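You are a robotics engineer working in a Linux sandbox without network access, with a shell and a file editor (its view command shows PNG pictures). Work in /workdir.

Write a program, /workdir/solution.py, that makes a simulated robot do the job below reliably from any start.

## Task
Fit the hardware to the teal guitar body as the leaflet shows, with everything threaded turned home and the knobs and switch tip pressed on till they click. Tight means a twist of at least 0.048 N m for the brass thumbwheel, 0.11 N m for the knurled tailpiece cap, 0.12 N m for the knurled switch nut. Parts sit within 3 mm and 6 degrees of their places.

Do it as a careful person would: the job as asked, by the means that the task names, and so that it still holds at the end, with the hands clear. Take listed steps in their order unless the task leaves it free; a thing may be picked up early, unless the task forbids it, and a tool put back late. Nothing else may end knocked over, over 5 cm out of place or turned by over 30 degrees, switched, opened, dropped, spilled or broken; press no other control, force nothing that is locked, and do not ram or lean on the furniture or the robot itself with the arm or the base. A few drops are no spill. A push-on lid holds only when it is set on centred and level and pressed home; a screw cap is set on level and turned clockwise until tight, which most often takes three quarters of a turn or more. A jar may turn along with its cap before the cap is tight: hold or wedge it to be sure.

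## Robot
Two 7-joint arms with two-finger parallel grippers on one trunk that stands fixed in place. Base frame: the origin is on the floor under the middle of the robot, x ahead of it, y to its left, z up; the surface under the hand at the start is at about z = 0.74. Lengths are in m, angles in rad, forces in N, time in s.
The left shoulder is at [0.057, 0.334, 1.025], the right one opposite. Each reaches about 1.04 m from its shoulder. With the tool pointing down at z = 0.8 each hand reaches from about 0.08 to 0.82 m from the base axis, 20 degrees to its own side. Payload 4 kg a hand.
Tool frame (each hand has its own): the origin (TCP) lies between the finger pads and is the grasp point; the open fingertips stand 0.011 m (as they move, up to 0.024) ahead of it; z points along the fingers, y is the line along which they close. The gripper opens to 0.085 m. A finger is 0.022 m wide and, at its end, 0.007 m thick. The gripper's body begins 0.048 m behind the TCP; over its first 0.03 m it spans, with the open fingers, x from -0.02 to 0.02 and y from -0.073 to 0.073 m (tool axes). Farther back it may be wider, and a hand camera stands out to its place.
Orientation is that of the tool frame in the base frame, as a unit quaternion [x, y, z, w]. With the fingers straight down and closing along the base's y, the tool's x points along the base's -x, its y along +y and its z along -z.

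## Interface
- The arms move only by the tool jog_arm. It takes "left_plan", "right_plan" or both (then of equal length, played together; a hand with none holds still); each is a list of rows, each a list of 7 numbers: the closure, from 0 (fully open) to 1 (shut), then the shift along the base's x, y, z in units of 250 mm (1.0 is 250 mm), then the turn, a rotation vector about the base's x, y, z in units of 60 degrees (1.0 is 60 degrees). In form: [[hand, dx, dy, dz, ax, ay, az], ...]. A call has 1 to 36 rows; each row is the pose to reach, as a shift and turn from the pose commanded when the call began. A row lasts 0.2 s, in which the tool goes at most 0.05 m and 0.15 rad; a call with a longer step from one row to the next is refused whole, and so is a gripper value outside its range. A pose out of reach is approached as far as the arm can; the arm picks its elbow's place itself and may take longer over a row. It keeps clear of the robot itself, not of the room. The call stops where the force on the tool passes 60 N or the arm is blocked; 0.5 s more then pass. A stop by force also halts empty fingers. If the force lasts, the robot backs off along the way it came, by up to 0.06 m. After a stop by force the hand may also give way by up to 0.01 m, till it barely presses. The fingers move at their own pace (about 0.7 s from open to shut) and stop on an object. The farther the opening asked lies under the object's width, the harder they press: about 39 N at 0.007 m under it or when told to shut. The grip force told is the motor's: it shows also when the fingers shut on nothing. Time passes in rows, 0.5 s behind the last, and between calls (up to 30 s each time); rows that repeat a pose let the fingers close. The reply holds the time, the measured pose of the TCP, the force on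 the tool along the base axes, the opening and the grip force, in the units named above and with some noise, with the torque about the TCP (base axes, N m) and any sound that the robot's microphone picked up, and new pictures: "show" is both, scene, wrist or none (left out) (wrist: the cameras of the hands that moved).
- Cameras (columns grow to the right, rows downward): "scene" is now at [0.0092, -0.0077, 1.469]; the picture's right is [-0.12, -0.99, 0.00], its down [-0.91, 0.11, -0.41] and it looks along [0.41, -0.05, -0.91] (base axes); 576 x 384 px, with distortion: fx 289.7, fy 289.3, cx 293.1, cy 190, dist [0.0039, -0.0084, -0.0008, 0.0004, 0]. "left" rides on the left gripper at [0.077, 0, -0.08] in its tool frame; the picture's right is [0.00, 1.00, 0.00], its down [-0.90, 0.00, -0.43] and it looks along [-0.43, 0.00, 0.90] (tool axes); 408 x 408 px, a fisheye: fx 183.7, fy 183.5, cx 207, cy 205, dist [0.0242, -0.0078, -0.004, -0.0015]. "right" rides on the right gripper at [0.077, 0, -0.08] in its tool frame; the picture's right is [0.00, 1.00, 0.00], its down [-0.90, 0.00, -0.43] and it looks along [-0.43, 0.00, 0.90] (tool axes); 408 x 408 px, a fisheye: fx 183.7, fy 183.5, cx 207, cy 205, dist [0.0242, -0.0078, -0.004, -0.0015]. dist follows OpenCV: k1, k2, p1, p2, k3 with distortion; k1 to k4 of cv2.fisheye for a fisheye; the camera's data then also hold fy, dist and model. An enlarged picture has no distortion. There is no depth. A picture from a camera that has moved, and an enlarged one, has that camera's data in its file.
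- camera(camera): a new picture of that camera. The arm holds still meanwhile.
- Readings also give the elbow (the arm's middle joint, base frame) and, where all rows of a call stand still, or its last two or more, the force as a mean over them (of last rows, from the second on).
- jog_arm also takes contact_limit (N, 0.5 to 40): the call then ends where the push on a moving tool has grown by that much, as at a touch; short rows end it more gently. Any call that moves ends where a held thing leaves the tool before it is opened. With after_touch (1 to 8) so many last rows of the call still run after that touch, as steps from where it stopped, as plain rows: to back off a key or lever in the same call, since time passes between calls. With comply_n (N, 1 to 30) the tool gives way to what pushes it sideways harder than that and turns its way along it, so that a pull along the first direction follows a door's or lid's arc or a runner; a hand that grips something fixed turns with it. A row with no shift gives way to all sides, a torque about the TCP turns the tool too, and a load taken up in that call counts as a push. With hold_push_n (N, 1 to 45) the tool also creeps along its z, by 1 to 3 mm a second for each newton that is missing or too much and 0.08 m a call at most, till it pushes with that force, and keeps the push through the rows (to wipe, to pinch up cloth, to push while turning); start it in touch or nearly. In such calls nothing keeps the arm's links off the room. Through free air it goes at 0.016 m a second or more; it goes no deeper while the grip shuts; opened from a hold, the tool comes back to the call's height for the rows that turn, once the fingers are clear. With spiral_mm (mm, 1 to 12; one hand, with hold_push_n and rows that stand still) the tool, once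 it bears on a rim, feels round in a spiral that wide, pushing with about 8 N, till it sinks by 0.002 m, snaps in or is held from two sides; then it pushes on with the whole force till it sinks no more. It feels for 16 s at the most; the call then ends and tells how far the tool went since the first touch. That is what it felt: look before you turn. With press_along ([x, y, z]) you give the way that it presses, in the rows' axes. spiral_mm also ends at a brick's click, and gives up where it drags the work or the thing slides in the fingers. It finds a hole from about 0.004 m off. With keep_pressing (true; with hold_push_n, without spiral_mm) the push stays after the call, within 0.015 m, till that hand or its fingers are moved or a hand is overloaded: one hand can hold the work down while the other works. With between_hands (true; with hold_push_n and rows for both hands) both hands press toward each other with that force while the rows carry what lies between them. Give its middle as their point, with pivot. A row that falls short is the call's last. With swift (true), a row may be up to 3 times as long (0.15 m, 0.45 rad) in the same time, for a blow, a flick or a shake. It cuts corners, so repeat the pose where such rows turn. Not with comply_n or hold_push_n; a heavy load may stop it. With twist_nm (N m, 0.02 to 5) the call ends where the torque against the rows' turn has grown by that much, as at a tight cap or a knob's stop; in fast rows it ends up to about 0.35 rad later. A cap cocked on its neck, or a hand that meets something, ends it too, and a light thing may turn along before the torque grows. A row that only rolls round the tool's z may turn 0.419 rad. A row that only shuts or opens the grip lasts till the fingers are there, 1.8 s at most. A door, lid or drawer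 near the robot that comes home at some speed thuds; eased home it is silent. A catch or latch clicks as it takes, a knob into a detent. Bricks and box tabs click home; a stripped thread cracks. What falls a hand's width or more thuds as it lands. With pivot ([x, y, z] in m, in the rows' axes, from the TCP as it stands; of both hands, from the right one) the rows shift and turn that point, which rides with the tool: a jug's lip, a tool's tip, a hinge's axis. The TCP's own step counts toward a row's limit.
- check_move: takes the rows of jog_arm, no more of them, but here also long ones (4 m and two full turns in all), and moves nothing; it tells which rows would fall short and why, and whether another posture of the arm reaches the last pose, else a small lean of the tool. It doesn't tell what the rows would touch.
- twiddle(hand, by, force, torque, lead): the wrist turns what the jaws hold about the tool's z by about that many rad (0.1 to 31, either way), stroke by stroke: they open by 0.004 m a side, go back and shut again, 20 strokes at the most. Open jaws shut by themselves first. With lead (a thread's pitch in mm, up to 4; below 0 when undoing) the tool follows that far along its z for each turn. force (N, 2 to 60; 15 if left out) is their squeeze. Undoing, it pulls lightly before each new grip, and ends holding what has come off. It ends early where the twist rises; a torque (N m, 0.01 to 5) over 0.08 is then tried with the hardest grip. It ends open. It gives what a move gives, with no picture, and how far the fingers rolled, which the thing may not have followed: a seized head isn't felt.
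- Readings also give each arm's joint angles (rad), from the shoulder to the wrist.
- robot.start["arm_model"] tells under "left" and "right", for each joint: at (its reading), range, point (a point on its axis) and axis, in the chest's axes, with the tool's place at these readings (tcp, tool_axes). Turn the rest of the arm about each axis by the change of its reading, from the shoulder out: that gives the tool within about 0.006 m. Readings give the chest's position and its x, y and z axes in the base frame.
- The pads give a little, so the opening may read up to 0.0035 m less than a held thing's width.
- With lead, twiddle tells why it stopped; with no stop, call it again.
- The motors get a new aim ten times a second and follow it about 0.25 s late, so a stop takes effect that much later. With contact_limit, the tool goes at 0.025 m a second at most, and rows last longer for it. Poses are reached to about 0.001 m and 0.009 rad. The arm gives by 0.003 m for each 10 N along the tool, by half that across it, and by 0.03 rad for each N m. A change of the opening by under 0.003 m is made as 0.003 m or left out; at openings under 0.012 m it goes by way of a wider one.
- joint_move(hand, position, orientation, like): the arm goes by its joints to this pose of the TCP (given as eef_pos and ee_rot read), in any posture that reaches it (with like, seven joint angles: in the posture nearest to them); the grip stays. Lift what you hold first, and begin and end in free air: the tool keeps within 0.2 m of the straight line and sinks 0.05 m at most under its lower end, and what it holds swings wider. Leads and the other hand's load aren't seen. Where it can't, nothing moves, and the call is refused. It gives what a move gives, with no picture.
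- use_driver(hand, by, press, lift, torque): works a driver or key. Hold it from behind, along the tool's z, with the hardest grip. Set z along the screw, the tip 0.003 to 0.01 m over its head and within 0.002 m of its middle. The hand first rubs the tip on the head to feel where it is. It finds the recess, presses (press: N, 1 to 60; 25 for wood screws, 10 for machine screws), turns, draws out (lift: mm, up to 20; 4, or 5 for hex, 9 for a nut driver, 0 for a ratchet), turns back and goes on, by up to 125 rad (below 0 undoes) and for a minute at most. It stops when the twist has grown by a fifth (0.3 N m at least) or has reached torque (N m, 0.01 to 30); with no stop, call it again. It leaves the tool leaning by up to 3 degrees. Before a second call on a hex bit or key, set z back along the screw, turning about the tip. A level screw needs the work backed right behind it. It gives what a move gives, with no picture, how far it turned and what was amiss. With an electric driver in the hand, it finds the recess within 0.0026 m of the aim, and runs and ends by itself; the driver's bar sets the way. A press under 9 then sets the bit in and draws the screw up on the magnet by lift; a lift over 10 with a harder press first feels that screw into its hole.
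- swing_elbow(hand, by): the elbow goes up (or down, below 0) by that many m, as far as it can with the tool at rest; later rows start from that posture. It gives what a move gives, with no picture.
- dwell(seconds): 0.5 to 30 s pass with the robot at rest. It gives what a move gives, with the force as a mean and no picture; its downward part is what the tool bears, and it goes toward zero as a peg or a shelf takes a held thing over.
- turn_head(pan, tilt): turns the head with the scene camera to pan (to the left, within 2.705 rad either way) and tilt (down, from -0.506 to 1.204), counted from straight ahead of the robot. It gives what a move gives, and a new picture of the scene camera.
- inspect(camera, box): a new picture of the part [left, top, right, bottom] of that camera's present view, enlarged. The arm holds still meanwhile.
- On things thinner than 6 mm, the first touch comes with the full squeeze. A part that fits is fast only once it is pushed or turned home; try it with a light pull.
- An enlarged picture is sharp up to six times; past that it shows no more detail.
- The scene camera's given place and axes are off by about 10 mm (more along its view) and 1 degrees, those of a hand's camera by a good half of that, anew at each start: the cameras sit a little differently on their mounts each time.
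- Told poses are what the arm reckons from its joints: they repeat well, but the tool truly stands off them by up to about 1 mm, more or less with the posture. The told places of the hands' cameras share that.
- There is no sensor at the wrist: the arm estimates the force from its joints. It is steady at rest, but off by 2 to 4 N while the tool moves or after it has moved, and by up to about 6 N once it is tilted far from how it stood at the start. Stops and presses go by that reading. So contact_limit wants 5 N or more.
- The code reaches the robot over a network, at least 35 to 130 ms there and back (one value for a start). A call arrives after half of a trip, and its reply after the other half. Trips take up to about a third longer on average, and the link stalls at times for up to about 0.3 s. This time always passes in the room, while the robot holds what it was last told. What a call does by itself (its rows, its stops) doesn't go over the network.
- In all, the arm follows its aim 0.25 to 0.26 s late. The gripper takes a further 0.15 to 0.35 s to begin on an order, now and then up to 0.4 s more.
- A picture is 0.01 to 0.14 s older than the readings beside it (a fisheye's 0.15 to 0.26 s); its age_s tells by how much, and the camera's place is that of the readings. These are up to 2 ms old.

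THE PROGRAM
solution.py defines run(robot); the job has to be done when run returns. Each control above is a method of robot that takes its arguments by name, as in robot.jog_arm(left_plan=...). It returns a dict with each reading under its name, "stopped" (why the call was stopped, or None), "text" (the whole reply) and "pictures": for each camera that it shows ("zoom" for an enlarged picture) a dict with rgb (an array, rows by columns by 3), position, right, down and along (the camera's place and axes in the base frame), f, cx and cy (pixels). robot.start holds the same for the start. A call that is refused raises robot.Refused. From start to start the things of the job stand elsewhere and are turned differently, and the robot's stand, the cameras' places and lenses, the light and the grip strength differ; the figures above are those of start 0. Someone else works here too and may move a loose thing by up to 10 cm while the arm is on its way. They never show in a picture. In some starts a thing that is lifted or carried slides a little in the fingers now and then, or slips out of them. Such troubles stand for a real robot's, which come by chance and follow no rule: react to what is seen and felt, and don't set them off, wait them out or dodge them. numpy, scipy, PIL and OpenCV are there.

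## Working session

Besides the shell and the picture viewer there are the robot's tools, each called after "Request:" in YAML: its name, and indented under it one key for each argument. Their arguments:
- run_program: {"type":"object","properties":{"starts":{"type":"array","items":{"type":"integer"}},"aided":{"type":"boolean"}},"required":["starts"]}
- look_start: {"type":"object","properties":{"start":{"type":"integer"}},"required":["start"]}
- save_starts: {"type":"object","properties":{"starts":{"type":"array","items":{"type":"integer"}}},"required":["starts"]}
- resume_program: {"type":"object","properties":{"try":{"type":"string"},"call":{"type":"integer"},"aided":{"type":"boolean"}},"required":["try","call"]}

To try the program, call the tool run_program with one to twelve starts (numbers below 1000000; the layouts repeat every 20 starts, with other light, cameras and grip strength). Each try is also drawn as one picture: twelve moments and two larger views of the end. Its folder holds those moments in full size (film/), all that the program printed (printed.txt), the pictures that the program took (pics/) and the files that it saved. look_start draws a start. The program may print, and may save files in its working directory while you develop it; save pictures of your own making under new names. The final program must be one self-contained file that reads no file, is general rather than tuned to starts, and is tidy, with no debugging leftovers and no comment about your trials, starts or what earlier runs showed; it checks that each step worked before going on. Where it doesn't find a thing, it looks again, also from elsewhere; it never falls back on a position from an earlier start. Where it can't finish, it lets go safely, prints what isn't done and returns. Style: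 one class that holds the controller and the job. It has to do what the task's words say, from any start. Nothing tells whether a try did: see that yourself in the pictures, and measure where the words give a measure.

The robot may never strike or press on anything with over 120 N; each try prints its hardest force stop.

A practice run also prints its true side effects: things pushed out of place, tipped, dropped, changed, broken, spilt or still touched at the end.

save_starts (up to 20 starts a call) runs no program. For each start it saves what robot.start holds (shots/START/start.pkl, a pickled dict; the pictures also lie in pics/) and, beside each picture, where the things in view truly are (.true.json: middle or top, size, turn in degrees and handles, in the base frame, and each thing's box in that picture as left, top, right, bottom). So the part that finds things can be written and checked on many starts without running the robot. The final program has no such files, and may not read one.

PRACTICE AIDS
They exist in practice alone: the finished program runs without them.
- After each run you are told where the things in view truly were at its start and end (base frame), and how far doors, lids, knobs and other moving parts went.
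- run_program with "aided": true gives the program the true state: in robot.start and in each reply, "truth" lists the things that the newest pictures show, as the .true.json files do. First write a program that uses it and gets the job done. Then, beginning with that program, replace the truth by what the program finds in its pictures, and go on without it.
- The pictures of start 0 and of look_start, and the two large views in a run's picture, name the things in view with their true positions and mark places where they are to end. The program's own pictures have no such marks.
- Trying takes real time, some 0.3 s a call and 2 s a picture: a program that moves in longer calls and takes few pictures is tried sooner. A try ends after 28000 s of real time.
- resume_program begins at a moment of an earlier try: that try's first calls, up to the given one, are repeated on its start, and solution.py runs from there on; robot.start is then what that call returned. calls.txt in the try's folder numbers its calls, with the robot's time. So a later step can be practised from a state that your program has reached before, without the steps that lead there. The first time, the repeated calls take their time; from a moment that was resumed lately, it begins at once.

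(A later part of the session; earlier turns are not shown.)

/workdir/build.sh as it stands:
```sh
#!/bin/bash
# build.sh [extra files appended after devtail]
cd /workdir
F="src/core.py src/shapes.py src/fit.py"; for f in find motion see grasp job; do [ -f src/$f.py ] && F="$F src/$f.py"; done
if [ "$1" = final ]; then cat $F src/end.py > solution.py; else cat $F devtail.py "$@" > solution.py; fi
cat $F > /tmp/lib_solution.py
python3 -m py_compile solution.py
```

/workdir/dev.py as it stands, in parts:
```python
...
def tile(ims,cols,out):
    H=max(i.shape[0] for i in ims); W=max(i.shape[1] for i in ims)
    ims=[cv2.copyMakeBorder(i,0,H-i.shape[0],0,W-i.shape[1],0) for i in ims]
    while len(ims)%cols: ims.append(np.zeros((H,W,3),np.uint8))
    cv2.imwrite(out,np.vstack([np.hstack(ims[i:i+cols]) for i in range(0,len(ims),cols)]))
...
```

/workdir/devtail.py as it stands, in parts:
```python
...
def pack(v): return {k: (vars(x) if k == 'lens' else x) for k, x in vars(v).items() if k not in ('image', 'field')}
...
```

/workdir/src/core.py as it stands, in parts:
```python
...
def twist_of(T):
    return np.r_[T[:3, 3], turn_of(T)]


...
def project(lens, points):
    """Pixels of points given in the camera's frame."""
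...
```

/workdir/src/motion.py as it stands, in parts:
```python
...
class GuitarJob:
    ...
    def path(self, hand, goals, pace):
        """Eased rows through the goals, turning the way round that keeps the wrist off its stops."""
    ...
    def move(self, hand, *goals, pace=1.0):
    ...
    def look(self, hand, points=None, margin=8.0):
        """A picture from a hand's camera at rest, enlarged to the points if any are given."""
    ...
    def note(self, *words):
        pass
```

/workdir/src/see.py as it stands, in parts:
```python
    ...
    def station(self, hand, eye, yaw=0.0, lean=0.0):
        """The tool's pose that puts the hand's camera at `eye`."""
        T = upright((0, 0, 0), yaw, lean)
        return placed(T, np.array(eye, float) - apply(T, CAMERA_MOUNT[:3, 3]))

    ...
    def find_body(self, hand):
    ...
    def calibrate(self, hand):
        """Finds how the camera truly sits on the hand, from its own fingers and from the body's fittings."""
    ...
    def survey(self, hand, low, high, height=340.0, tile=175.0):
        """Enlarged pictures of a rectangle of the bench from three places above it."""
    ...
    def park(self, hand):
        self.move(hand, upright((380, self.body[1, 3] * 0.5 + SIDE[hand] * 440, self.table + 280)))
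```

```bash
cd /workdir && cat src/motion.py src/see.py exp2.py dev.py mont.py
```

```text
# ---------------------------------------------------------------- the robot

HANDS = ("left", "right")
SIDE = {"left": 1, "right": -1}
SHOULDER = {"left": np.array([57.0, 334.0]), "right": np.array([57.0, -334.0])}
DOWN = spin(x=math.pi)
FULL_OPEN = 85.0
CAMERA_MOUNT = shift(77, 0, -80) @ spin(y=-0.4451) @ spin(z=math.pi / 2)


def upright(p, yaw=0.0, lean=0.0):
    """The tool pointing down at p, its camera toward `yaw`; a lean above 0 brings the camera lower."""
    return placed(spin(z=yaw) @ spin(y=lean) @ DOWN, p)


def split_yaw(T):
    """A tool's yaw, and the turn that then tips it from straight down."""
    q = Rotation.from_matrix((T @ DOWN)[:3, :3]).as_quat()
    yaw = wrap(2 * math.atan2(q[2], q[3]))
    return yaw, turn_of(spin(z=-yaw) @ T @ DOWN)


def bearing(hand, p):
    return heading(p[:2] - SHOULDER[hand])


class Setback(Exception):
    """A step didn't come out as it should."""


class GuitarJob:
    def __init__(self, robot):
        self.robot = robot
        self.state = robot.start
        self.closure = dict.fromkeys(HANDS, 0.0)
        self.fisheye = {h: lens_of(robot.start["pictures"][h]) for h in HANDS}
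        self.correction = {h: np.eye(4) for h in HANDS}
        self.moved_at = -1.0
        self.bias = {h: np.zeros(3) for h in HANDS}
        self.table = 740.0
        self.body = shift(470, 40, self.table + BODY_HEIGHT)

    # ------------------------------------------------------------ moving

    def call(self, name, **arguments):
        self.state = getattr(self.robot, name)(**arguments)
        self.moved_at = self.state["time"]
        return self.state

    def tool(self, hand):
        T = shift(*(1000 * np.array(self.state[hand + "_eef_pos"]) + self.bias[hand]))
        T[:3, :3] = Rotation.from_quat(self.state[hand + "_ee_rot"]).as_matrix()
        return T

    def width(self, hand):
        return 1000 * self.state[hand + "_width"]

    def force(self, hand):
        return np.array(self.state[hand + "_ft_force"])

    def rows(self, hand, poses):
        start = self.tool(hand)
        return [[self.closure[hand], *((T[:3, 3] - start[:3, 3]) / 250), *(turn_of(T @ inverse(start)) * 3 / math.pi)]
                for T in poses]

    def jog(self, hand, poses, **options):
        return self.call("jog_arm", **{hand + "_plan": self.rows(hand, poses)}, **options)

    def path(self, hand, goals, pace):
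        """Eased rows through the goals, turning the way round that keeps the wrist off its stops."""
        here = self.tool(hand)
        yaw, tip = split_yaw(here)
        wound = bearing(hand, here[:3, 3]) - SIDE[hand] * self.state[hand + "_joint angles"][6]
        knots = [np.r_[here[:3, 3], wound + wrap(yaw - wound), tip]]
        for T in goals:
            yaw, tip = split_yaw(T)
            middle = bearing(hand, T[:3, 3])
            near = abs(wrap(yaw - knots[-1][3])) < 0.3
            centre = knots[-1][3] if near else middle
            knots.append(np.r_[T[:3, 3], centre + wrap(yaw - centre), tip])
        knots = np.array(knots)
        steps = np.diff(knots, axis=0)
        cost = np.maximum(np.linalg.norm(steps[:, :3], axis=1) / (47 * pace), np.linalg.norm(steps[:, 3:], axis=1) / 0.135)
        marks = np.r_[0, np.cumsum(cost + 1e-6)]
        count = math.ceil(marks[-1] + 0.9) if marks[-1] > 0.3 else 1
        speeds = np.minimum(1, 0.55 * np.minimum(np.arange(count) + 1, count - np.arange(count)))
        along = np.cumsum(speeds) / speeds.sum() * marks[-1]
        between = np.column_stack([np.interp(along, marks, column) for column in knots.T])
        return [placed(spin(z=k[3]) @ pose(turn=k[4:]) @ DOWN, k[:3]) for k in between]

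    def move(self, hand, *goals, pace=1.0):
        poses = self.path(hand, goals, pace)
        while poses:
            here = self.tool(hand)
            count = next((i for i, T in enumerate(poses[:36]) if norm(turn_of(T @ inverse(here))) > 2.8), 36)
            reply = self.jog(hand, poses[:count])
            if reply["stopped"]:
                raise Setback(f"the {hand} arm was stopped: {reply['stopped']}")
            poses = poses[count:]

    def set_opening(self, hand, width):
        self.closure[hand] = float(np.clip(1 - width / FULL_OPEN, 0, 1))
        return self.call("jog_arm", **{hand + "_plan": [[self.closure[hand]] + [0] * 6]})

    def rest(self, seconds=0.5):
        self.state = self.robot.dwell(seconds=seconds)

    # ------------------------------------------------------------ looking

    def camera(self, hand):
        return self.tool(hand) @ CAMERA_MOUNT @ inverse(self.correction[hand])

    def look(self, hand, points=None, margin=8.0):
        """A picture from a hand's camera at rest, enlarged to the points if any are given."""
        if self.state["time"] - self.moved_at < 0.4:
            self.rest()
        if points is None:
            picture = self.robot.camera(camera=hand)["pictures"][hand]
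        else:
            seen = apply(inverse(self.camera(hand)), np.atleast_2d(points))
            pixels = project(self.fisheye[hand], seen)
            pad = margin * self.fisheye[hand].fx / np.linalg.norm(seen, axis=1).min()
            half = max(np.ptp(pixels, axis=0).max() / 2 + pad, 34)
            middle = np.clip((pixels.min(axis=0) + pixels.max(axis=0)) / 2, half, np.array(self.fisheye[hand].size) - half)
            box = [int(round(v)) for v in (*(middle - half), *(middle + half))]
            picture = self.robot.inspect(camera=hand, box=box)["pictures"]["zoom"]
        image, grain = prepare(picture["rgb"])
        told = camera_pose(picture)
        tool = told @ inverse(CAMERA_MOUNT)
        self.bias[hand] += tool[:3, 3] - self.tool(hand)[:3, 3]
        return Record(hand=hand, told=told, tool=tool, width=self.width(hand), lens=lens_of(picture),
                      rgb=picture["rgb"], image=image, grain=grain)

    def note(self, *words):
        pass

    def sight(self, view, solids, T, chain=("thing",), step=1.5, others=()):
        """The edges of solids at pose T that this view can show, as a sighting of the poses in `chain`."""
        camera = view.told @ inverse(self.correction[view.hand])
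        eye = apply(inverse(T), camera[:3, 3])
        points, tangents = all_edges(solids, eye, step)
        keep = in_frame(view.lens, project(view.lens, apply(inverse(camera) @ T, points)), -30)
        points, tangents = points[keep], tangents[keep]
        keep = ~hidden(solids, points, eye)
        for other, at in others:
            M = inverse(at) @ T
            keep &= ~hidden(other, apply(M, points), apply(M, eye), margin=0.3)
        M = inverse(view.tool) @ T
        keep &= ~behind_boxes(gripper_boxes(view.width), apply(M, eye), apply(M, points))
        return Record(view=view, points=points[keep], tangents=tangents[keep], chain=[inverse(camera), *chain])

    def station(self, hand, eye, yaw=0.0, lean=0.0):
        """The tool's pose that puts the hand's camera at `eye`."""
        T = upright((0, 0, 0), yaw, lean)
        return placed(T, np.array(eye, float) - apply(T, CAMERA_MOUNT[:3, 3]))

    def glimpse_body(self, view):
        """Lays the body's outline over what is teal in a wide picture: its pose and how well it fits."""
        cell, camera = 4.0, view.told @ inverse(self.correction[view.hand])
        x, y = np.meshgrid(np.arange(100, 1000, cell), np.arange(-600, 600, cell), indexing="ij")
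        pixels = project(view.lens, apply(inverse(camera), np.dstack([x, y, np.full(x.shape, self.table + 38)])))
        r, g, b = (sample(view.image, pixels) + 3).transpose(2, 0, 1)
        teal = np.clip((g / r - 1.15) / 0.25, 0, 1) * (b < 1.2 * g) * in_frame(view.lens, pixels)
        best = 0.0, None
        for yaw in np.radians(np.arange(0, 360, 3)):
            corners = apply(spin(z=yaw), np.c_[OUTLINE, 0 * OUTLINE[:, 0]])[:, 1::-1] / cell + 65
            shape = cv2.fillPoly(np.zeros((131, 131), np.float32), [np.int32(corners * 16)], 1.0, shift=4)
            template = (2 * shape - cv2.dilate(shape, np.ones((11, 11), np.uint8))) / shape.sum()
            match = cv2.filter2D(teal.astype(np.float32), -1, template, borderType=cv2.BORDER_CONSTANT)
            i = np.unravel_index(match.argmax(), match.shape)
            if match[i] > best[0]:
                best = match[i], shift(x[i], y[i], self.table + BODY_HEIGHT) @ spin(z=yaw)
        return best

    def find_body(self, hand):
        for eye in ((480, 40, 1150), (420, 200, 1180), (420, -120, 1180), (620, 40, 1180)):
            self.move(hand, self.station(hand, eye))
            share, T = self.glimpse_body(self.look(hand))
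            if share > 0.55:
                self.body = T
                return
        raise Setback("the guitar body wasn't found")

    def calibrate(self, hand):
        """Finds how the camera truly sits on the hand, from its own fingers and from the body's fittings."""
        fingers, views = [], []
        stops = (((55, -60, 230), 0.0, 85), ((110, 110, 290), 0.0, 50), ((-20, 50, 200), -0.9 * SIDE[hand], 16))
        for i, (eye, yaw, width) in enumerate(stops):
            self.closure[hand] = 1 - width / FULL_OPEN
            self.move(hand, self.station(hand, apply(self.body, eye), yaw))
            self.rest(1.0)
            points, tangents = finger_edges(self.width(hand))
            view = self.look(hand, apply(self.tool(hand), points), 12)
            fingers.append(Record(view=view, points=points, tangents=tangents, chain=["camera", inverse(CAMERA_MOUNT)]))
            for x, y, half in ((0, -105, 72), (-40, 5, 72), (-45, 122, 82)):
                views.append((self.look(hand, apply(self.body, (x, y, 0)), half), f"stop {i}"))
        priors = {"camera": (np.eye(4), [8] * 3 + [0.012] * 3)}
        found = {"camera": best_move(fingers, {"camera": np.eye(4)}, "camera", [np.eye(4)], lattice(15, 15, 18, 1.5), 1.0)}
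        found = adjust(fingers, found, priors, (2, 1.5, 1, 0.7, 0.5))
        self.correction[hand] = found["camera"]

        def sightings():
            seen = [self.sight(view, BODY, found["body"], step=2.0) for view, _ in views]
            for s, (view, stop) in zip(seen, views):
                s.chain = ["camera", inverse(view.told), stop, "body"]
            return seen

        found.update({stop: np.eye(4) for _, stop in views}, body=self.body)
        turns = [spin(z=a) for a in np.radians(np.arange(-4.5, 4.6, 1.5))]
        found["body"] = best_move(sightings(), found, "body", turns, lattice(15, 15, 6, 3.0), 2.0)
        priors["body"] = (found["body"], [5, 5, 5, 1e-4, 1e-4, 0.05])
        found = adjust(fingers + sightings(), found, priors, (5, 4, 3, 2, 2, 1.5))
        priors.update({stop: (np.eye(4), [0.1] * 3 + [1e-6] * 3) for _, stop in views})
        self.correction[hand] = found["camera"]
        seen = sightings()
        found = adjust(fingers + seen, found, priors, (1.5, 1, 0.7, 0.5, 0.5))
        self.note("calibrated", hand, twist_of(found["camera"]) * [1, 1, 1, 200, 200, 200], twist_of(found["body"]), support(fingers, found), support(seen, found), [found[f"stop {i}"][:3, 3] for i in range(3)])
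        if min(support(fingers, found), support(seen, found)) < 0.35:
            raise Setback(f"the {hand} camera couldn't be calibrated")
        self.correction[hand], self.body = found["camera"], found["body"]
        self.table = self.body[2, 3] - BODY_HEIGHT

    def survey(self, hand, low, high, height=340.0, tile=175.0):
        """Enlarged pictures of a rectangle of the bench from three places above it."""
        low, high = np.array(low, float), np.array(high, float)
        counts = np.ceil((high - low) / tile - 0.05).astype(int)
        size, views = (high - low) / counts, []
        for dx, dy in ((-35, -85), (-35, 85), (75, 0)):
            self.move(hand, self.station(hand, (*((low + high) / 2 + (dx, dy)), self.table + height)))
            for cell in np.ndindex(*counts):
                corners = [(*(low + size * np.add(cell, c)), self.table + 12) for c in np.ndindex(2, 2)]
                views.append(self.look(hand, corners, 3))
        return views

    def park(self, hand):
        self.move(hand, upright((380, self.body[1, 3] * 0.5 + SIDE[hand] * 440, self.table + 280)))
def run(robot):
    j=GuitarJob(robot); t0=time.time()
    j.park('right'); j.find_body('left'); j.note('glimpse',twist_of(j.body))
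    j.calibrate('left'); c=j.body[:2,3]; out={}
    j.closure['left']=0
    out['left']=j.survey('left',c+(-210,195),c+(300,525)); j.park('left')
    j.calibrate('right'); j.closure['right']=0
    out['right']=j.survey('right',c+(-210,-560),c+(300,-215))
    j.move('right',j.station('right',(c[0]+40,c[1],1120)))
    out['wide']=[j.look('right'), j.look('right',[(c[0]+x,c[1]+y,740+z) for x,z in((190,0),(330,200)) for y in(-250,250)])]
    pickle.dump(dict(views={k:[pack(v) for v in x] for k,x in out.items()},correction=j.correction,body=j.body,table=j.table),open('survey.pkl','wb'))
    j.note('real',time.time()-t0)
import sys, json, glob, pickle
sys.path.insert(0,'/workdir/src')
from core import *
np.set_printoptions(precision=2,suppress=True,linewidth=170)
def loadview(png, hand=None):
    d=json.load(open(png[:-4]+'.json')); d['rgb']=cv2.imread(png)[:,:,::-1].copy()
    im,g=prepare(d['rgb'])
    return Record(told=camera_pose(d),lens=lens_of(d),image=im,grain=g,rgb=d['rgb'],hand=hand,name=png.split('/')[-1][:3])
def draw(v,C,items,scale=2):
    im=cv2.resize(v.rgb[:,:,::-1],None,fx=scale,fy=scale,interpolation=cv2.INTER_CUBIC)
    for sol,T in items:
        M=inverse(C)@T; eye=inverse(M)[:3,3]
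        P,_=all_edges(sol,eye,1.0); P=P[~hidden(sol,P,eye)]
        for u in project(v.lens,apply(M,P)):
            u=(u+0.5)*scale-0.5
            if abs(u).max()<1e4: cv2.circle(im,(int(u[0]*8),int(u[1]*8)),6,(255,0,255),-1,cv2.LINE_AA,3)
    return im
def tile(ims,cols,out):
    H=max(i.shape[0] for i in ims); W=max(i.shape[1] for i in ims)
    ims=[cv2.copyMakeBorder(i,0,H-i.shape[0],0,W-i.shape[1],0) for i in ims]
    while len(ims)%cols: ims.append(np.zeros((H,W,3),np.uint8))
    cv2.imwrite(out,np.vstack([np.hstack(ims[i:i+cols]) for i in range(0,len(ims),cols)]))
def bundle(views, par, free, model, cam, reaches, prior=None, step=1.5, verbose=True):
    """generic offline fit. model(par)->[(solids,T)], cam(par,view)->camera pose"""
    prior=prior or {}
    for reach in reaches:
        items=model(par); A=np.zeros((len(free),len(free))); b=np.zeros(len(free)); res=[]
        pert={}
        for k in free:
            q=dict(par); q[k]+=1e-4; pert[k]=(q,model(q))
        cache={}
        for v in views:
            C=cam(par,v); iC=inverse(C)
            for n,(sol,T) in enumerate(items):
                M=iC@T; eye=inverse(M)[:3,3]
                P,t=all_edges(sol,eye,step); Q=apply(M,P); u=project(v.lens,Q)
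                ok=in_frame(v.lens,u,4)&(Q[:,2]>20)
                if ok.sum()<4: continue
                ok[ok]=~hidden(sol,P[ok],eye)
                d=project(v.lens,apply(M,P+0.1*t))-u; L=np.linalg.norm(d,axis=1); ok&=L>0.03*v.lens.fx/Q[:,2]
                if ok.sum()<4: continue
                nr=(d/L[:,None])[ok][:,::-1]*(1,-1); u=u[ok]
                s,off=edge_strength(v,u,nr,int(reach)+1)
                sc=s**2*np.exp(-0.5*(off/(0.6*reach))**2); j=sc.argmax(1); i=np.arange(len(j))
                r=off[i,j]; w=s[i,j]**2/(1+(r/(0.35*reach))**2)**2
                J=np.zeros((len(r),len(free)))
                for c,k in enumerate(free):
                    q,it=pert[k]
                    if k[0]=='@' and not k.startswith('@'+v.key+'.'): continue
                    M2=inverse(cam(q,v))@it[n][1]
                    same=all(np.array_equal(a.at,b_.at) and np.array_equal(a.r,b_.r) and np.array_equal(a.z,b_.z) and np.array_equal(a.core,b_.core) for a,b_ in zip(sol,it[n][0])) if (k,n) not in cache else cache[k,n]
                    cache[k,n]=same
                    if same and np.array_equal(M2,M): continue
                    P2=P if same else all_edges(it[n][0],eye,step)[0]
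                    if len(P2)!=len(P): continue
                    J[:,c]=((project(v.lens,apply(M2,P2[ok]))-u)*nr).sum(1)/1e-4
                A+=J.T@(J*w[:,None]); b+=J.T@(w*r); res.append(np.c_[r,w])
        for c,k in enumerate(free):
            m,sg=prior.get(k,(par[k],3.0)); A[c,c]+=4/sg**2; b[c]+=4*(m-par[k])/sg**2
        x=np.linalg.solve(A,b)
        for c,k in enumerate(free): par[k]+=x[c]
        res=np.vstack(res)
        if verbose: print('reach',reach,'n',len(res),'rms %.2f'%np.sqrt((res[:,0]**2*res[:,1]).sum()/res[:,1].sum()),'w %.2f'%res[:,1].mean(),flush=True)
    return par
def six(par,p): return pose([par.get(p+k,0.) for k in 'xyz'],[par.get(p+k,0.)/200 for k in 'abc'])
def loadviews(path):
    out=[]
    for d in pickle.load(open(path,'rb')):
        v=Record(**d); v.lens=Record(**v.lens); v.image,v.grain=prepare(v.rgb); out.append(v)
    return out
CAMERA_MOUNT = shift(77, 0, -80) @ spin(y=-0.4451) @ spin(z=math.pi / 2)
import sys,cv2,glob,numpy as np
# usage: mont.py out cols scale files...
out=sys.argv[1]; cols=int(sys.argv[2]); sc=float(sys.argv[3]); fs=sys.argv[4:]
ims=[]
for f in fs:
    im=cv2.imread(f); im=cv2.resize(im,None,fx=sc,fy=sc,interpolation=cv2.INTER_AREA if sc<1 else cv2.INTER_CUBIC)
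    cv2.putText(im,f.split('/')[-1][:-4],(2,12),0,0.4,(0,0,255),1); ims.append(im)
H=max(i.shape[0] for i in ims); W=max(i.shape[1] for i in ims)
ims=[cv2.copyMakeBorder(i,0,H-i.shape[0],0,W-i.shape[1],0) for i in ims]
while len(ims)%cols: ims.append(np.zeros((H,W,3),np.uint8))
cv2.imwrite(out,np.vstack([np.hstack(ims[i:i+cols]) for i in range(0,len(ims),cols)]))
```

```bash
cd /workdir && cat > /tmp/show.py <<'EOF'
import sys,pickle,cv2,numpy as np
sys.path.insert(0,'/workdir')
from dev import *
d=pickle.load(open(sys.argv[1],'rb'))
ims=[v['rgb'][:,:,::-1] for v in d['views'][sys.argv[2]]]
ims=[cv2.resize(i,None,fx=float(sys.argv[4]),fy=float(sys.argv[4]),interpolation=cv2.INTER_AREA) for i in ims]
tile(ims,int(sys.argv[3]),'/tmp/o.png')
EOF
python3 /tmp/show.py runs/009_start2/survey.pkl left 6 0.75; ls runs
```

```text
002_start1
003_start0
004_start0
005_start0
006_start0
007_start0
008_start0
009_start0
009_start1
009_start2
009_start4
```

View /tmp/o.png

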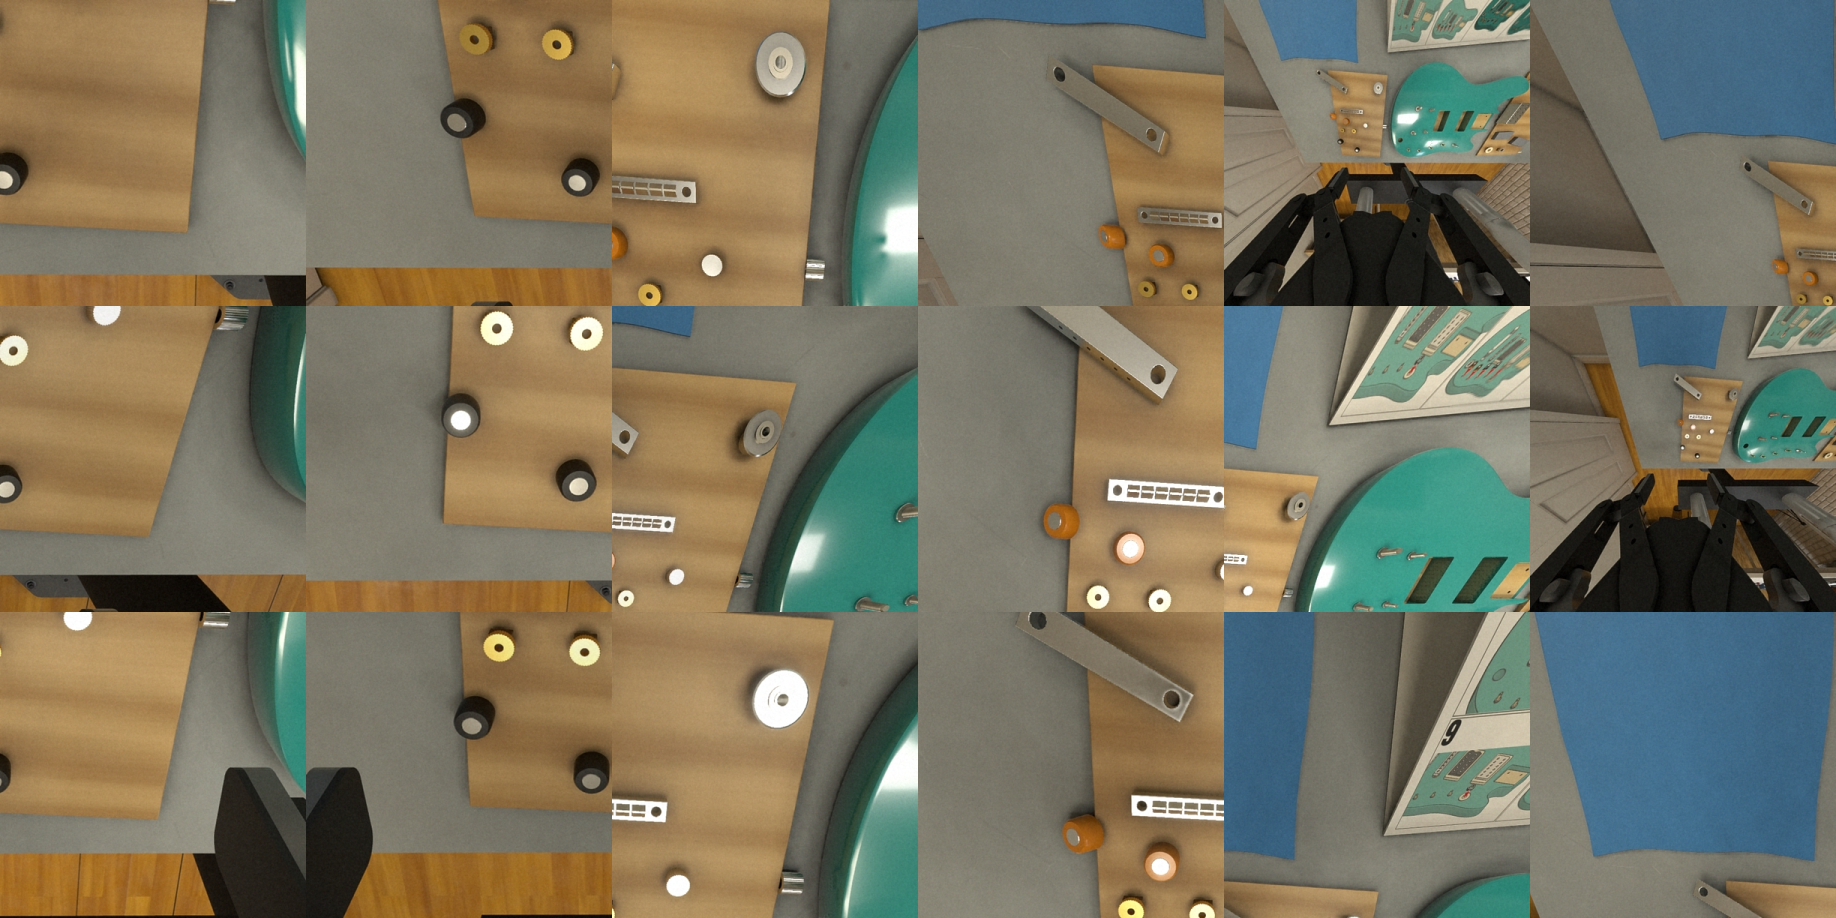

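View /workdir/pics/leaflet.png

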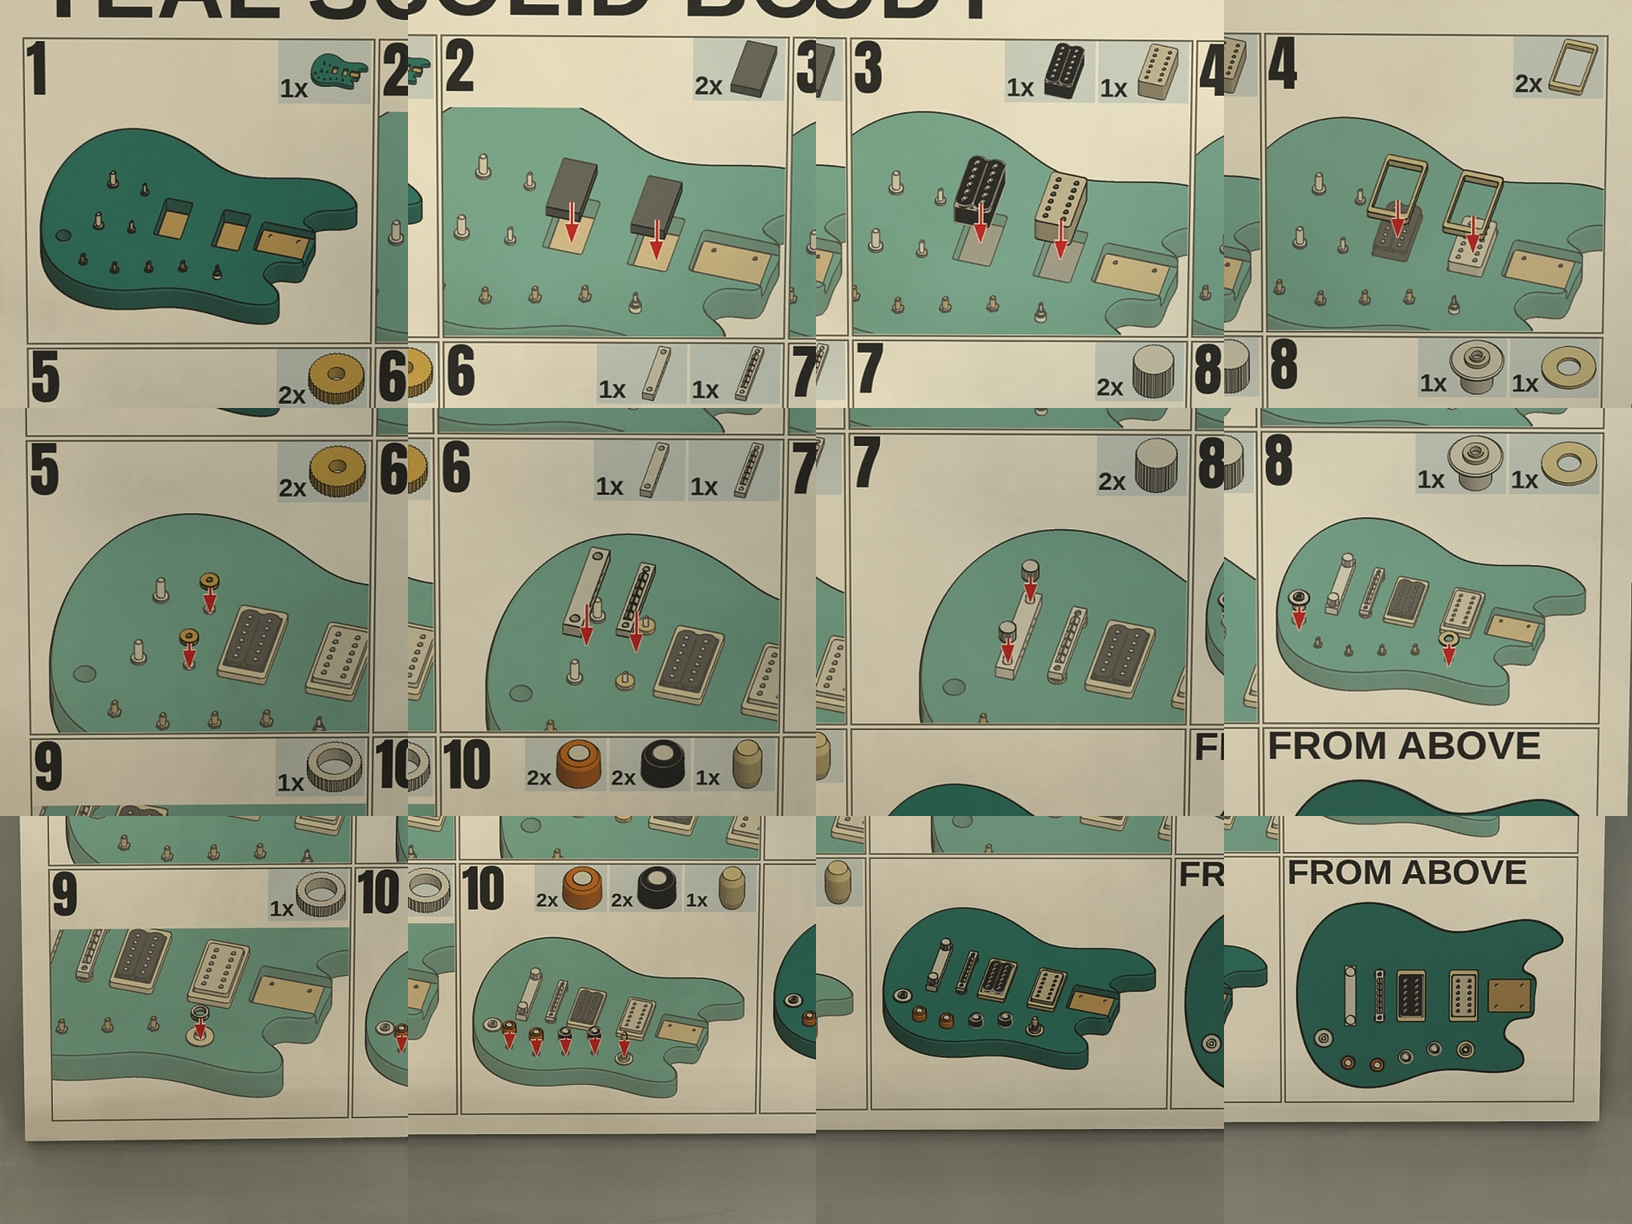

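```bash
cd /workdir && cat > /tmp/show2.py <<'EOF'
import sys,pickle,cv2,numpy as np
sys.path.insert(0,'/workdir')
from dev import *
ims=[]
for s in (0,1,2,4):
    d=pickle.load(open(f'runs/009_start{s}/survey.pkl','rb'))
    ims+=[v['rgb'][:,:,::-1] for v in d['views']['wide']]
tile(ims,4,'/tmp/o.png')
EOF
python3 /tmp/show2.py; python3 -c "
import pickle
t=pickle.load(open('/workdir/truth.pkl','rb'))
print(type(t)); print(t[1] if not isinstance(t,dict) else t[1])
"; cat runs/009_start1/calls.txt | head -20; ls runs/009_start1
```

```text
<class 'dict'>
[{'name': 'teal guitar body', 'centre': [0.465, 0.142, 0.774], 'size': [0.436, 0.315, 0.069], 'yaw': -89.0, 'tilt': 0, 'foot_top_z': [0.74, 0.809], 'box': [197, 127, 364, 263]}, {'name': 'grey foam pad', 'centre': [0.405, -0.158, 0.754], 'size': [0.034, 0.066, 0.012], 'yaw': 0.0, 'tilt': 0, 'foot_top_z': [0.748, 0.76], 'box': [140, 168, 172, 185]}, {'name': 'silver neck pickup', 'centre': [0.49, -0.158, 0.762], 'size': [0.038, 0.07, 0.028], 'yaw': 0.0, 'tilt': 0, 'foot_top_z': [0.748, 0.776], 'box': [142, 204, 177, 224]}, {'name': 'cream pickup ring', 'centre': [0.578, -0.155, 0.752], 'size': [0.047, 0.088, 0.009], 'yaw': 0.0, 'tilt': 0, 'foot_top_z': [0.748, 0.757], 'box': [148, 233, 184, 252]}, {'name': 'grey foam pad', 'centre': [0.343, -0.309, 0.754], 'size': [0.034, 0.066, 0.012], 'yaw': 110.0, 'tilt': 0, 'foot_top_z': [0.748, 0.76], 'box': [77, 134, 107, 170]}, {'name': 'black bridge pickup', 'centre': [0.49, -0.262, 0.762], 'size': [0.038, 0.07, 0.028], 'yaw': 0.0, 'tilt': 0, 'foot_top_z': [0.748, 0.776], 'box': [102, 204, 135, 224]}, {'name': 'cream pickup ring', 'centre': [0.577, -0.279, 0.752], 'size': [0.047, 0.088, 0.009], 'yaw': 35.0, 'tilt': 0, 'foot_top_z': [0.748, 0.757], 'box': [105, 226, 131, 248]}, {'name':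 'saddle bridge', 'centre': [0.505, 0.51, 0.754], 'size': [0.014, 0.088, 0.012], 'yaw': 0.0, 'tilt': 0, 'foot_top_z': [0.748, 0.76], 'box': [370, 211, 386, 217]}, {'name': 'tailpiece bar', 'centre': [0.607, 0.487, 0.755], 'size': [0.018, 0.102, 0.014], 'yaw': 177.0, 'tilt': 0, 'foot_top_z': [0.748, 0.762], 'box': [354, 235, 375, 247]}, {'name': 'round jack plate', 'centre': [0.683, 0.432, 0.753], 'size': [0.032, 0.032, 0.026], 'yaw': 134.0, 'tilt': 0, 'foot_top_z': [0.74, 0.765], 'box': [342, 254, 352, 265]}, {'name': 'cream switch washer', 'centre': [0.335, -0.14, 0.756], 'size': [0.03, 0.029, 0.002], 'yaw': -180.0, 'tilt': 0, 'foot_top_z': [0.755, 0.757], 'box': [155, 134, 170, 150]}, {'name': 'brass thumbwheel', 'centre': [0.43, 0.555, 0.757], 'size': [0.018, 0.017, 0.005], 'yaw': 180.0, 'tilt': 0, 'foot_top_z': [0.755, 0.76], 'box': [391, 191, 395, 196]}, {'name': 'knurled tailpiece cap', 'centre': [0.405, 0.447, 0.755], 'size': [0.016, 0.015, 0.014], 'yaw': -144.0, 'tilt': 0, 'foot_top_z': [0.748, 0.762], 'box': [374, 180, 381, 188]}, {'name': 'brass thumbwheel', 'centre': [0.43, 0.505, 0.757], 'size': [0.018, 0.017, 0.005], 'yaw': -180.0, 'tilt': 0, 'foot_top_z': [0.755, 0.76], 'box': [384, 190, 388, 196]}, {'name': 'knurled tailpiece cap', 'centre': [0.48, 0.438, 0.755], 'size': [0.016, 0.015, 0.014], 'yaw': 177.0, 'tilt': 0, 'foot_top_z': [0.748, 0.762], 'box': [366, 204, 372, 211]}, {'name': 'black volume knob', 'centre': [0.396, 0.577, 0.756], 'size': [0.024, 0.022, 0.017], 'yaw': -2.0, 'tilt': 0, 'foot_top_z': [0.748, 0.765], 'box': [395, 179, 402, 189]}]
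1 4.8 s jog_arm
2 6.1 s jog_arm
3 10.9 s jog_arm
4 12.3 s jog_arm
5 13.3 s dwell
6 13.4 s camera
7 15.5 s jog_arm
8 17.1 s dwell
9 17.1 s inspect
10 17.2 s inspect
11 17.3 s inspect
12 17.4 s inspect
13 19.0 s jog_arm
14 20.6 s dwell
15 20.7 s inspect
16 20.8 s inspect
17 20.9 s inspect
18 21.0 s inspect
19 23.2 s jog_arm
20 24.8 s dwell
calls.txt
film
film.png
log.txt
pics
printed.txt
solution.py
survey.pkl
```

View /tmp/o.png

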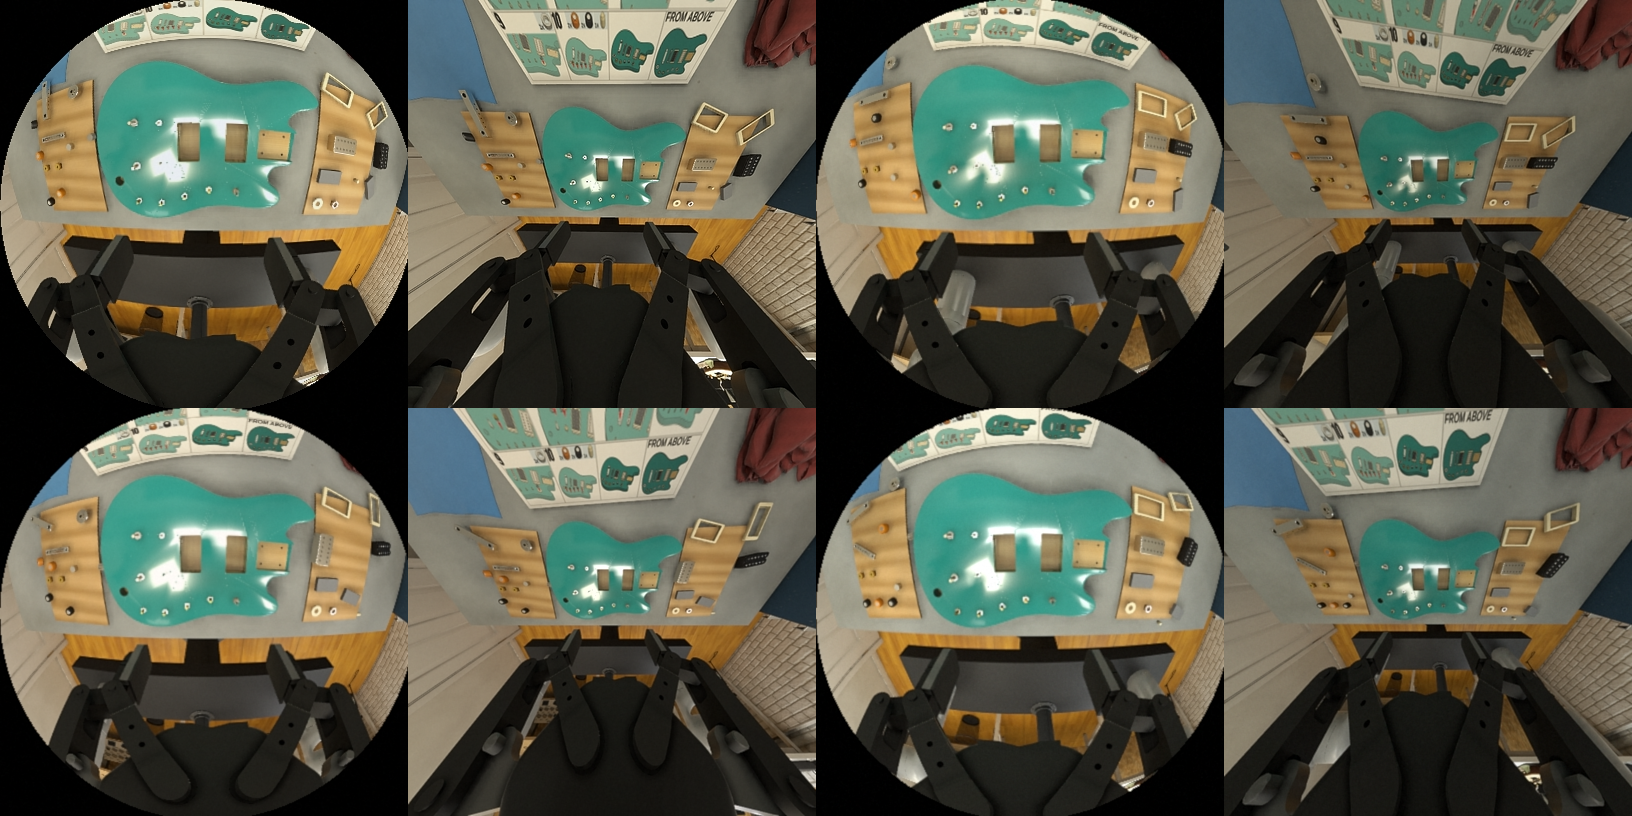

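```bash
cd /workdir && python3 -c "
import pickle,numpy as np
t=pickle.load(open('truth.pkl','rb'))
for s in range(20):
    b=np.array(t[s][0]['centre'])*1000
    P=np.array([o['centre'] for o in t[s][1:]])*1000-b
    L=P[P[:,1]>0];R=P[P[:,1]<0]
    w=[np.array(o['centre'])*1000-b for o in t[s] if 'washer' in o['name']][0]
    print(s,b[:2],'L',L[:,:2].min(0),L[:,:2].max(0),'R',R[:,:2].min(0),R[:,:2].max(0),'washer',w[:2], [(o['name'].split()[-1],o['tilt']) for o in t[s] if o['tilt']>2])
"
```

```text
0 [465. -15.] L [-35. 249.] [142. 454.] R [-130. -477.] [ 145. -275.] washer [-130. -275.] [('pad', 10), ('knob', 26)]
1 [465. 142.] L [-69. 290.] [218. 435.] R [-130. -451.] [ 113. -282.] washer [-130. -282.] []
2 [515. -15.] L [-87. 240.] [122. 443.] R [-129. -487.] [ 167. -256.] washer [-129. -279.] [('ring', 8), ('cap', 90)]
3 [504.  88.] L [-95. 277.] [149. 450.] R [-119. -499.] [ 145. -278.] washer [-119. -278.] [('ring', 10), ('knob', 31)]
4 [455.  76.] L [-105.  240.] [179. 432.] R [-133. -449.] [ 169. -266.] washer [-120. -266.] [('pad', 10), ('ring', 12), ('cap', 90)]
5 [569. -14.] L [-39. 262.] [143. 448.] R [-134. -479.] [ 109. -267.] washer [-134. -276.] [('pad', 12), ('pickup', 7), ('bridge', 11)]
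6 [428.  41.] L [  2. 264.] [250. 419.] R [-100. -453.] [ 198. -288.] washer [-100. -288.] [('ring', 8)]
7 [565. -15.] L [-126.  252.] [188. 441.] R [-130. -495.] [ 156. -275.] washer [-130. -275.] [('ring', 9), ('pad', 13), ('plate', 71)]
8 [575. -13.] L [-90. 291.] [165. 452.] R [-140. -497.] [ 125. -277.] washer [-140. -277.] [('bar', 88), ('knob', 27)]
9 [509. 129.] L [-129.  240.] [229. 426.] R [-124. -452.] [ 144. -269.] washer [-124. -269.] [('pad', 12), ('cap', 90)]
10 [459.  83.] L [-128.  254.] [162. 422.] R [-133. -453.] [ 129. -273.] washer [-124. -273.] [('pickup', 10), ('ring', 10), ('bar', 8)]
11 [597.  83.] L [-64. 265.] [144. 456.] R [-112. -454.] [ 174. -273.] washer [-112. -273.] [('pickup', 10), ('ring', 9), ('bar', 8)]
12 [583.  37.] L [-83. 251.] [263. 421.] R [ -98. -493.] [ 207. -277.] washer [ -98. -277.] [('ring', 7), ('ring', 8)]
13 [570.  77.] L [-72. 258.] [105. 452.] R [-135. -487.] [ 169. -267.] washer [-135. -267.] [('ring', 8), ('ring', 7)]
14 [461.  -8.] L [-92. 258.] [195. 425.] R [-126. -499.] [ 166. -280.] washer [-126. -282.] [('pad', 11), ('ring', 9), ('bar', 6)]
15 [451.  91.] L [-66. 265.] [226. 446.] R [-116. -417.] [ 154. -255.] washer [-116. -281.] [('knob', 34)]
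16 [565. 135.] L [-95. 237.] [149. 440.] R [-139. -432.] [ 147. -275.] washer [-130. -275.] [('cap', 90)]
17 [515.  35.] L [-39. 256.] [147. 433.] R [-130. -494.] [ 139. -275.] washer [-130. -275.] [('ring', 8)]
18 [441. -14.] L [-74. 274.] [272. 419.] R [-106. -454.] [ 164. -276.] washer [-106. -276.] [('ring', 8), ('bar', 82)]
19 [452.  35.] L [-130.  258.] [222. 420.] R [-117. -430.] [ 152. -275.] washer [-117. -275.] []
```

```bash
cd /workdir && python3 - <<'EOF'
import re
p='src/motion.py'; s=open(p).read()
s=s.replace("""            pixels = project(self.fisheye[hand], seen)
            pad""","""            pixels = np.clip(project(self.fisheye[hand], seen), 0, self.fisheye[hand].size)
            pad""")
open(p,'w').write(s)
p='src/see.py'; s=open(p).read()
s=s.replace("height=340.0","height=370.0").replace("((-35, -85), (-35, 85), (75, 0))","((20, -95), (20, 95), (-60, 0))")
open(p,'w').write(s)
EOF
cat > exp2.py <<'EOF'
def run(robot):
    j=GuitarJob(robot); t0=time.time()
    j.park('right'); j.find_body('left'); j.note('glimpse',twist_of(j.body))
    j.calibrate('left'); c=j.body[:2,3]; out={}
    j.closure['left']=0
    out['left']=j.survey('left',c+(-185,200),c+(315,510)); j.park('left')
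    j.calibrate('right'); j.closure['right']=0
    out['right']=j.survey('right',c+(-185,-545),c+(315,-215))
    j.move('right',j.station('right',(c[0]+40,c[1],1120),0,-0.8))
    out['wide']=[j.look('right')]+[j.look('right',[(c[0]+x,c[1]+y+dy,740+z) for x,z in((210,0),(350,250)) for y in(-110,110)]) for dy in (110,-110)]
    pickle.dump(dict(views={k:[pack(v) for v in x] for k,x in out.items()},correction=j.correction,body=j.body,table=j.table),open('survey.pkl','wb'))
    j.note('real',time.time()-t0)
EOF
./build.sh exp2.py
```

```text
(no output)
```

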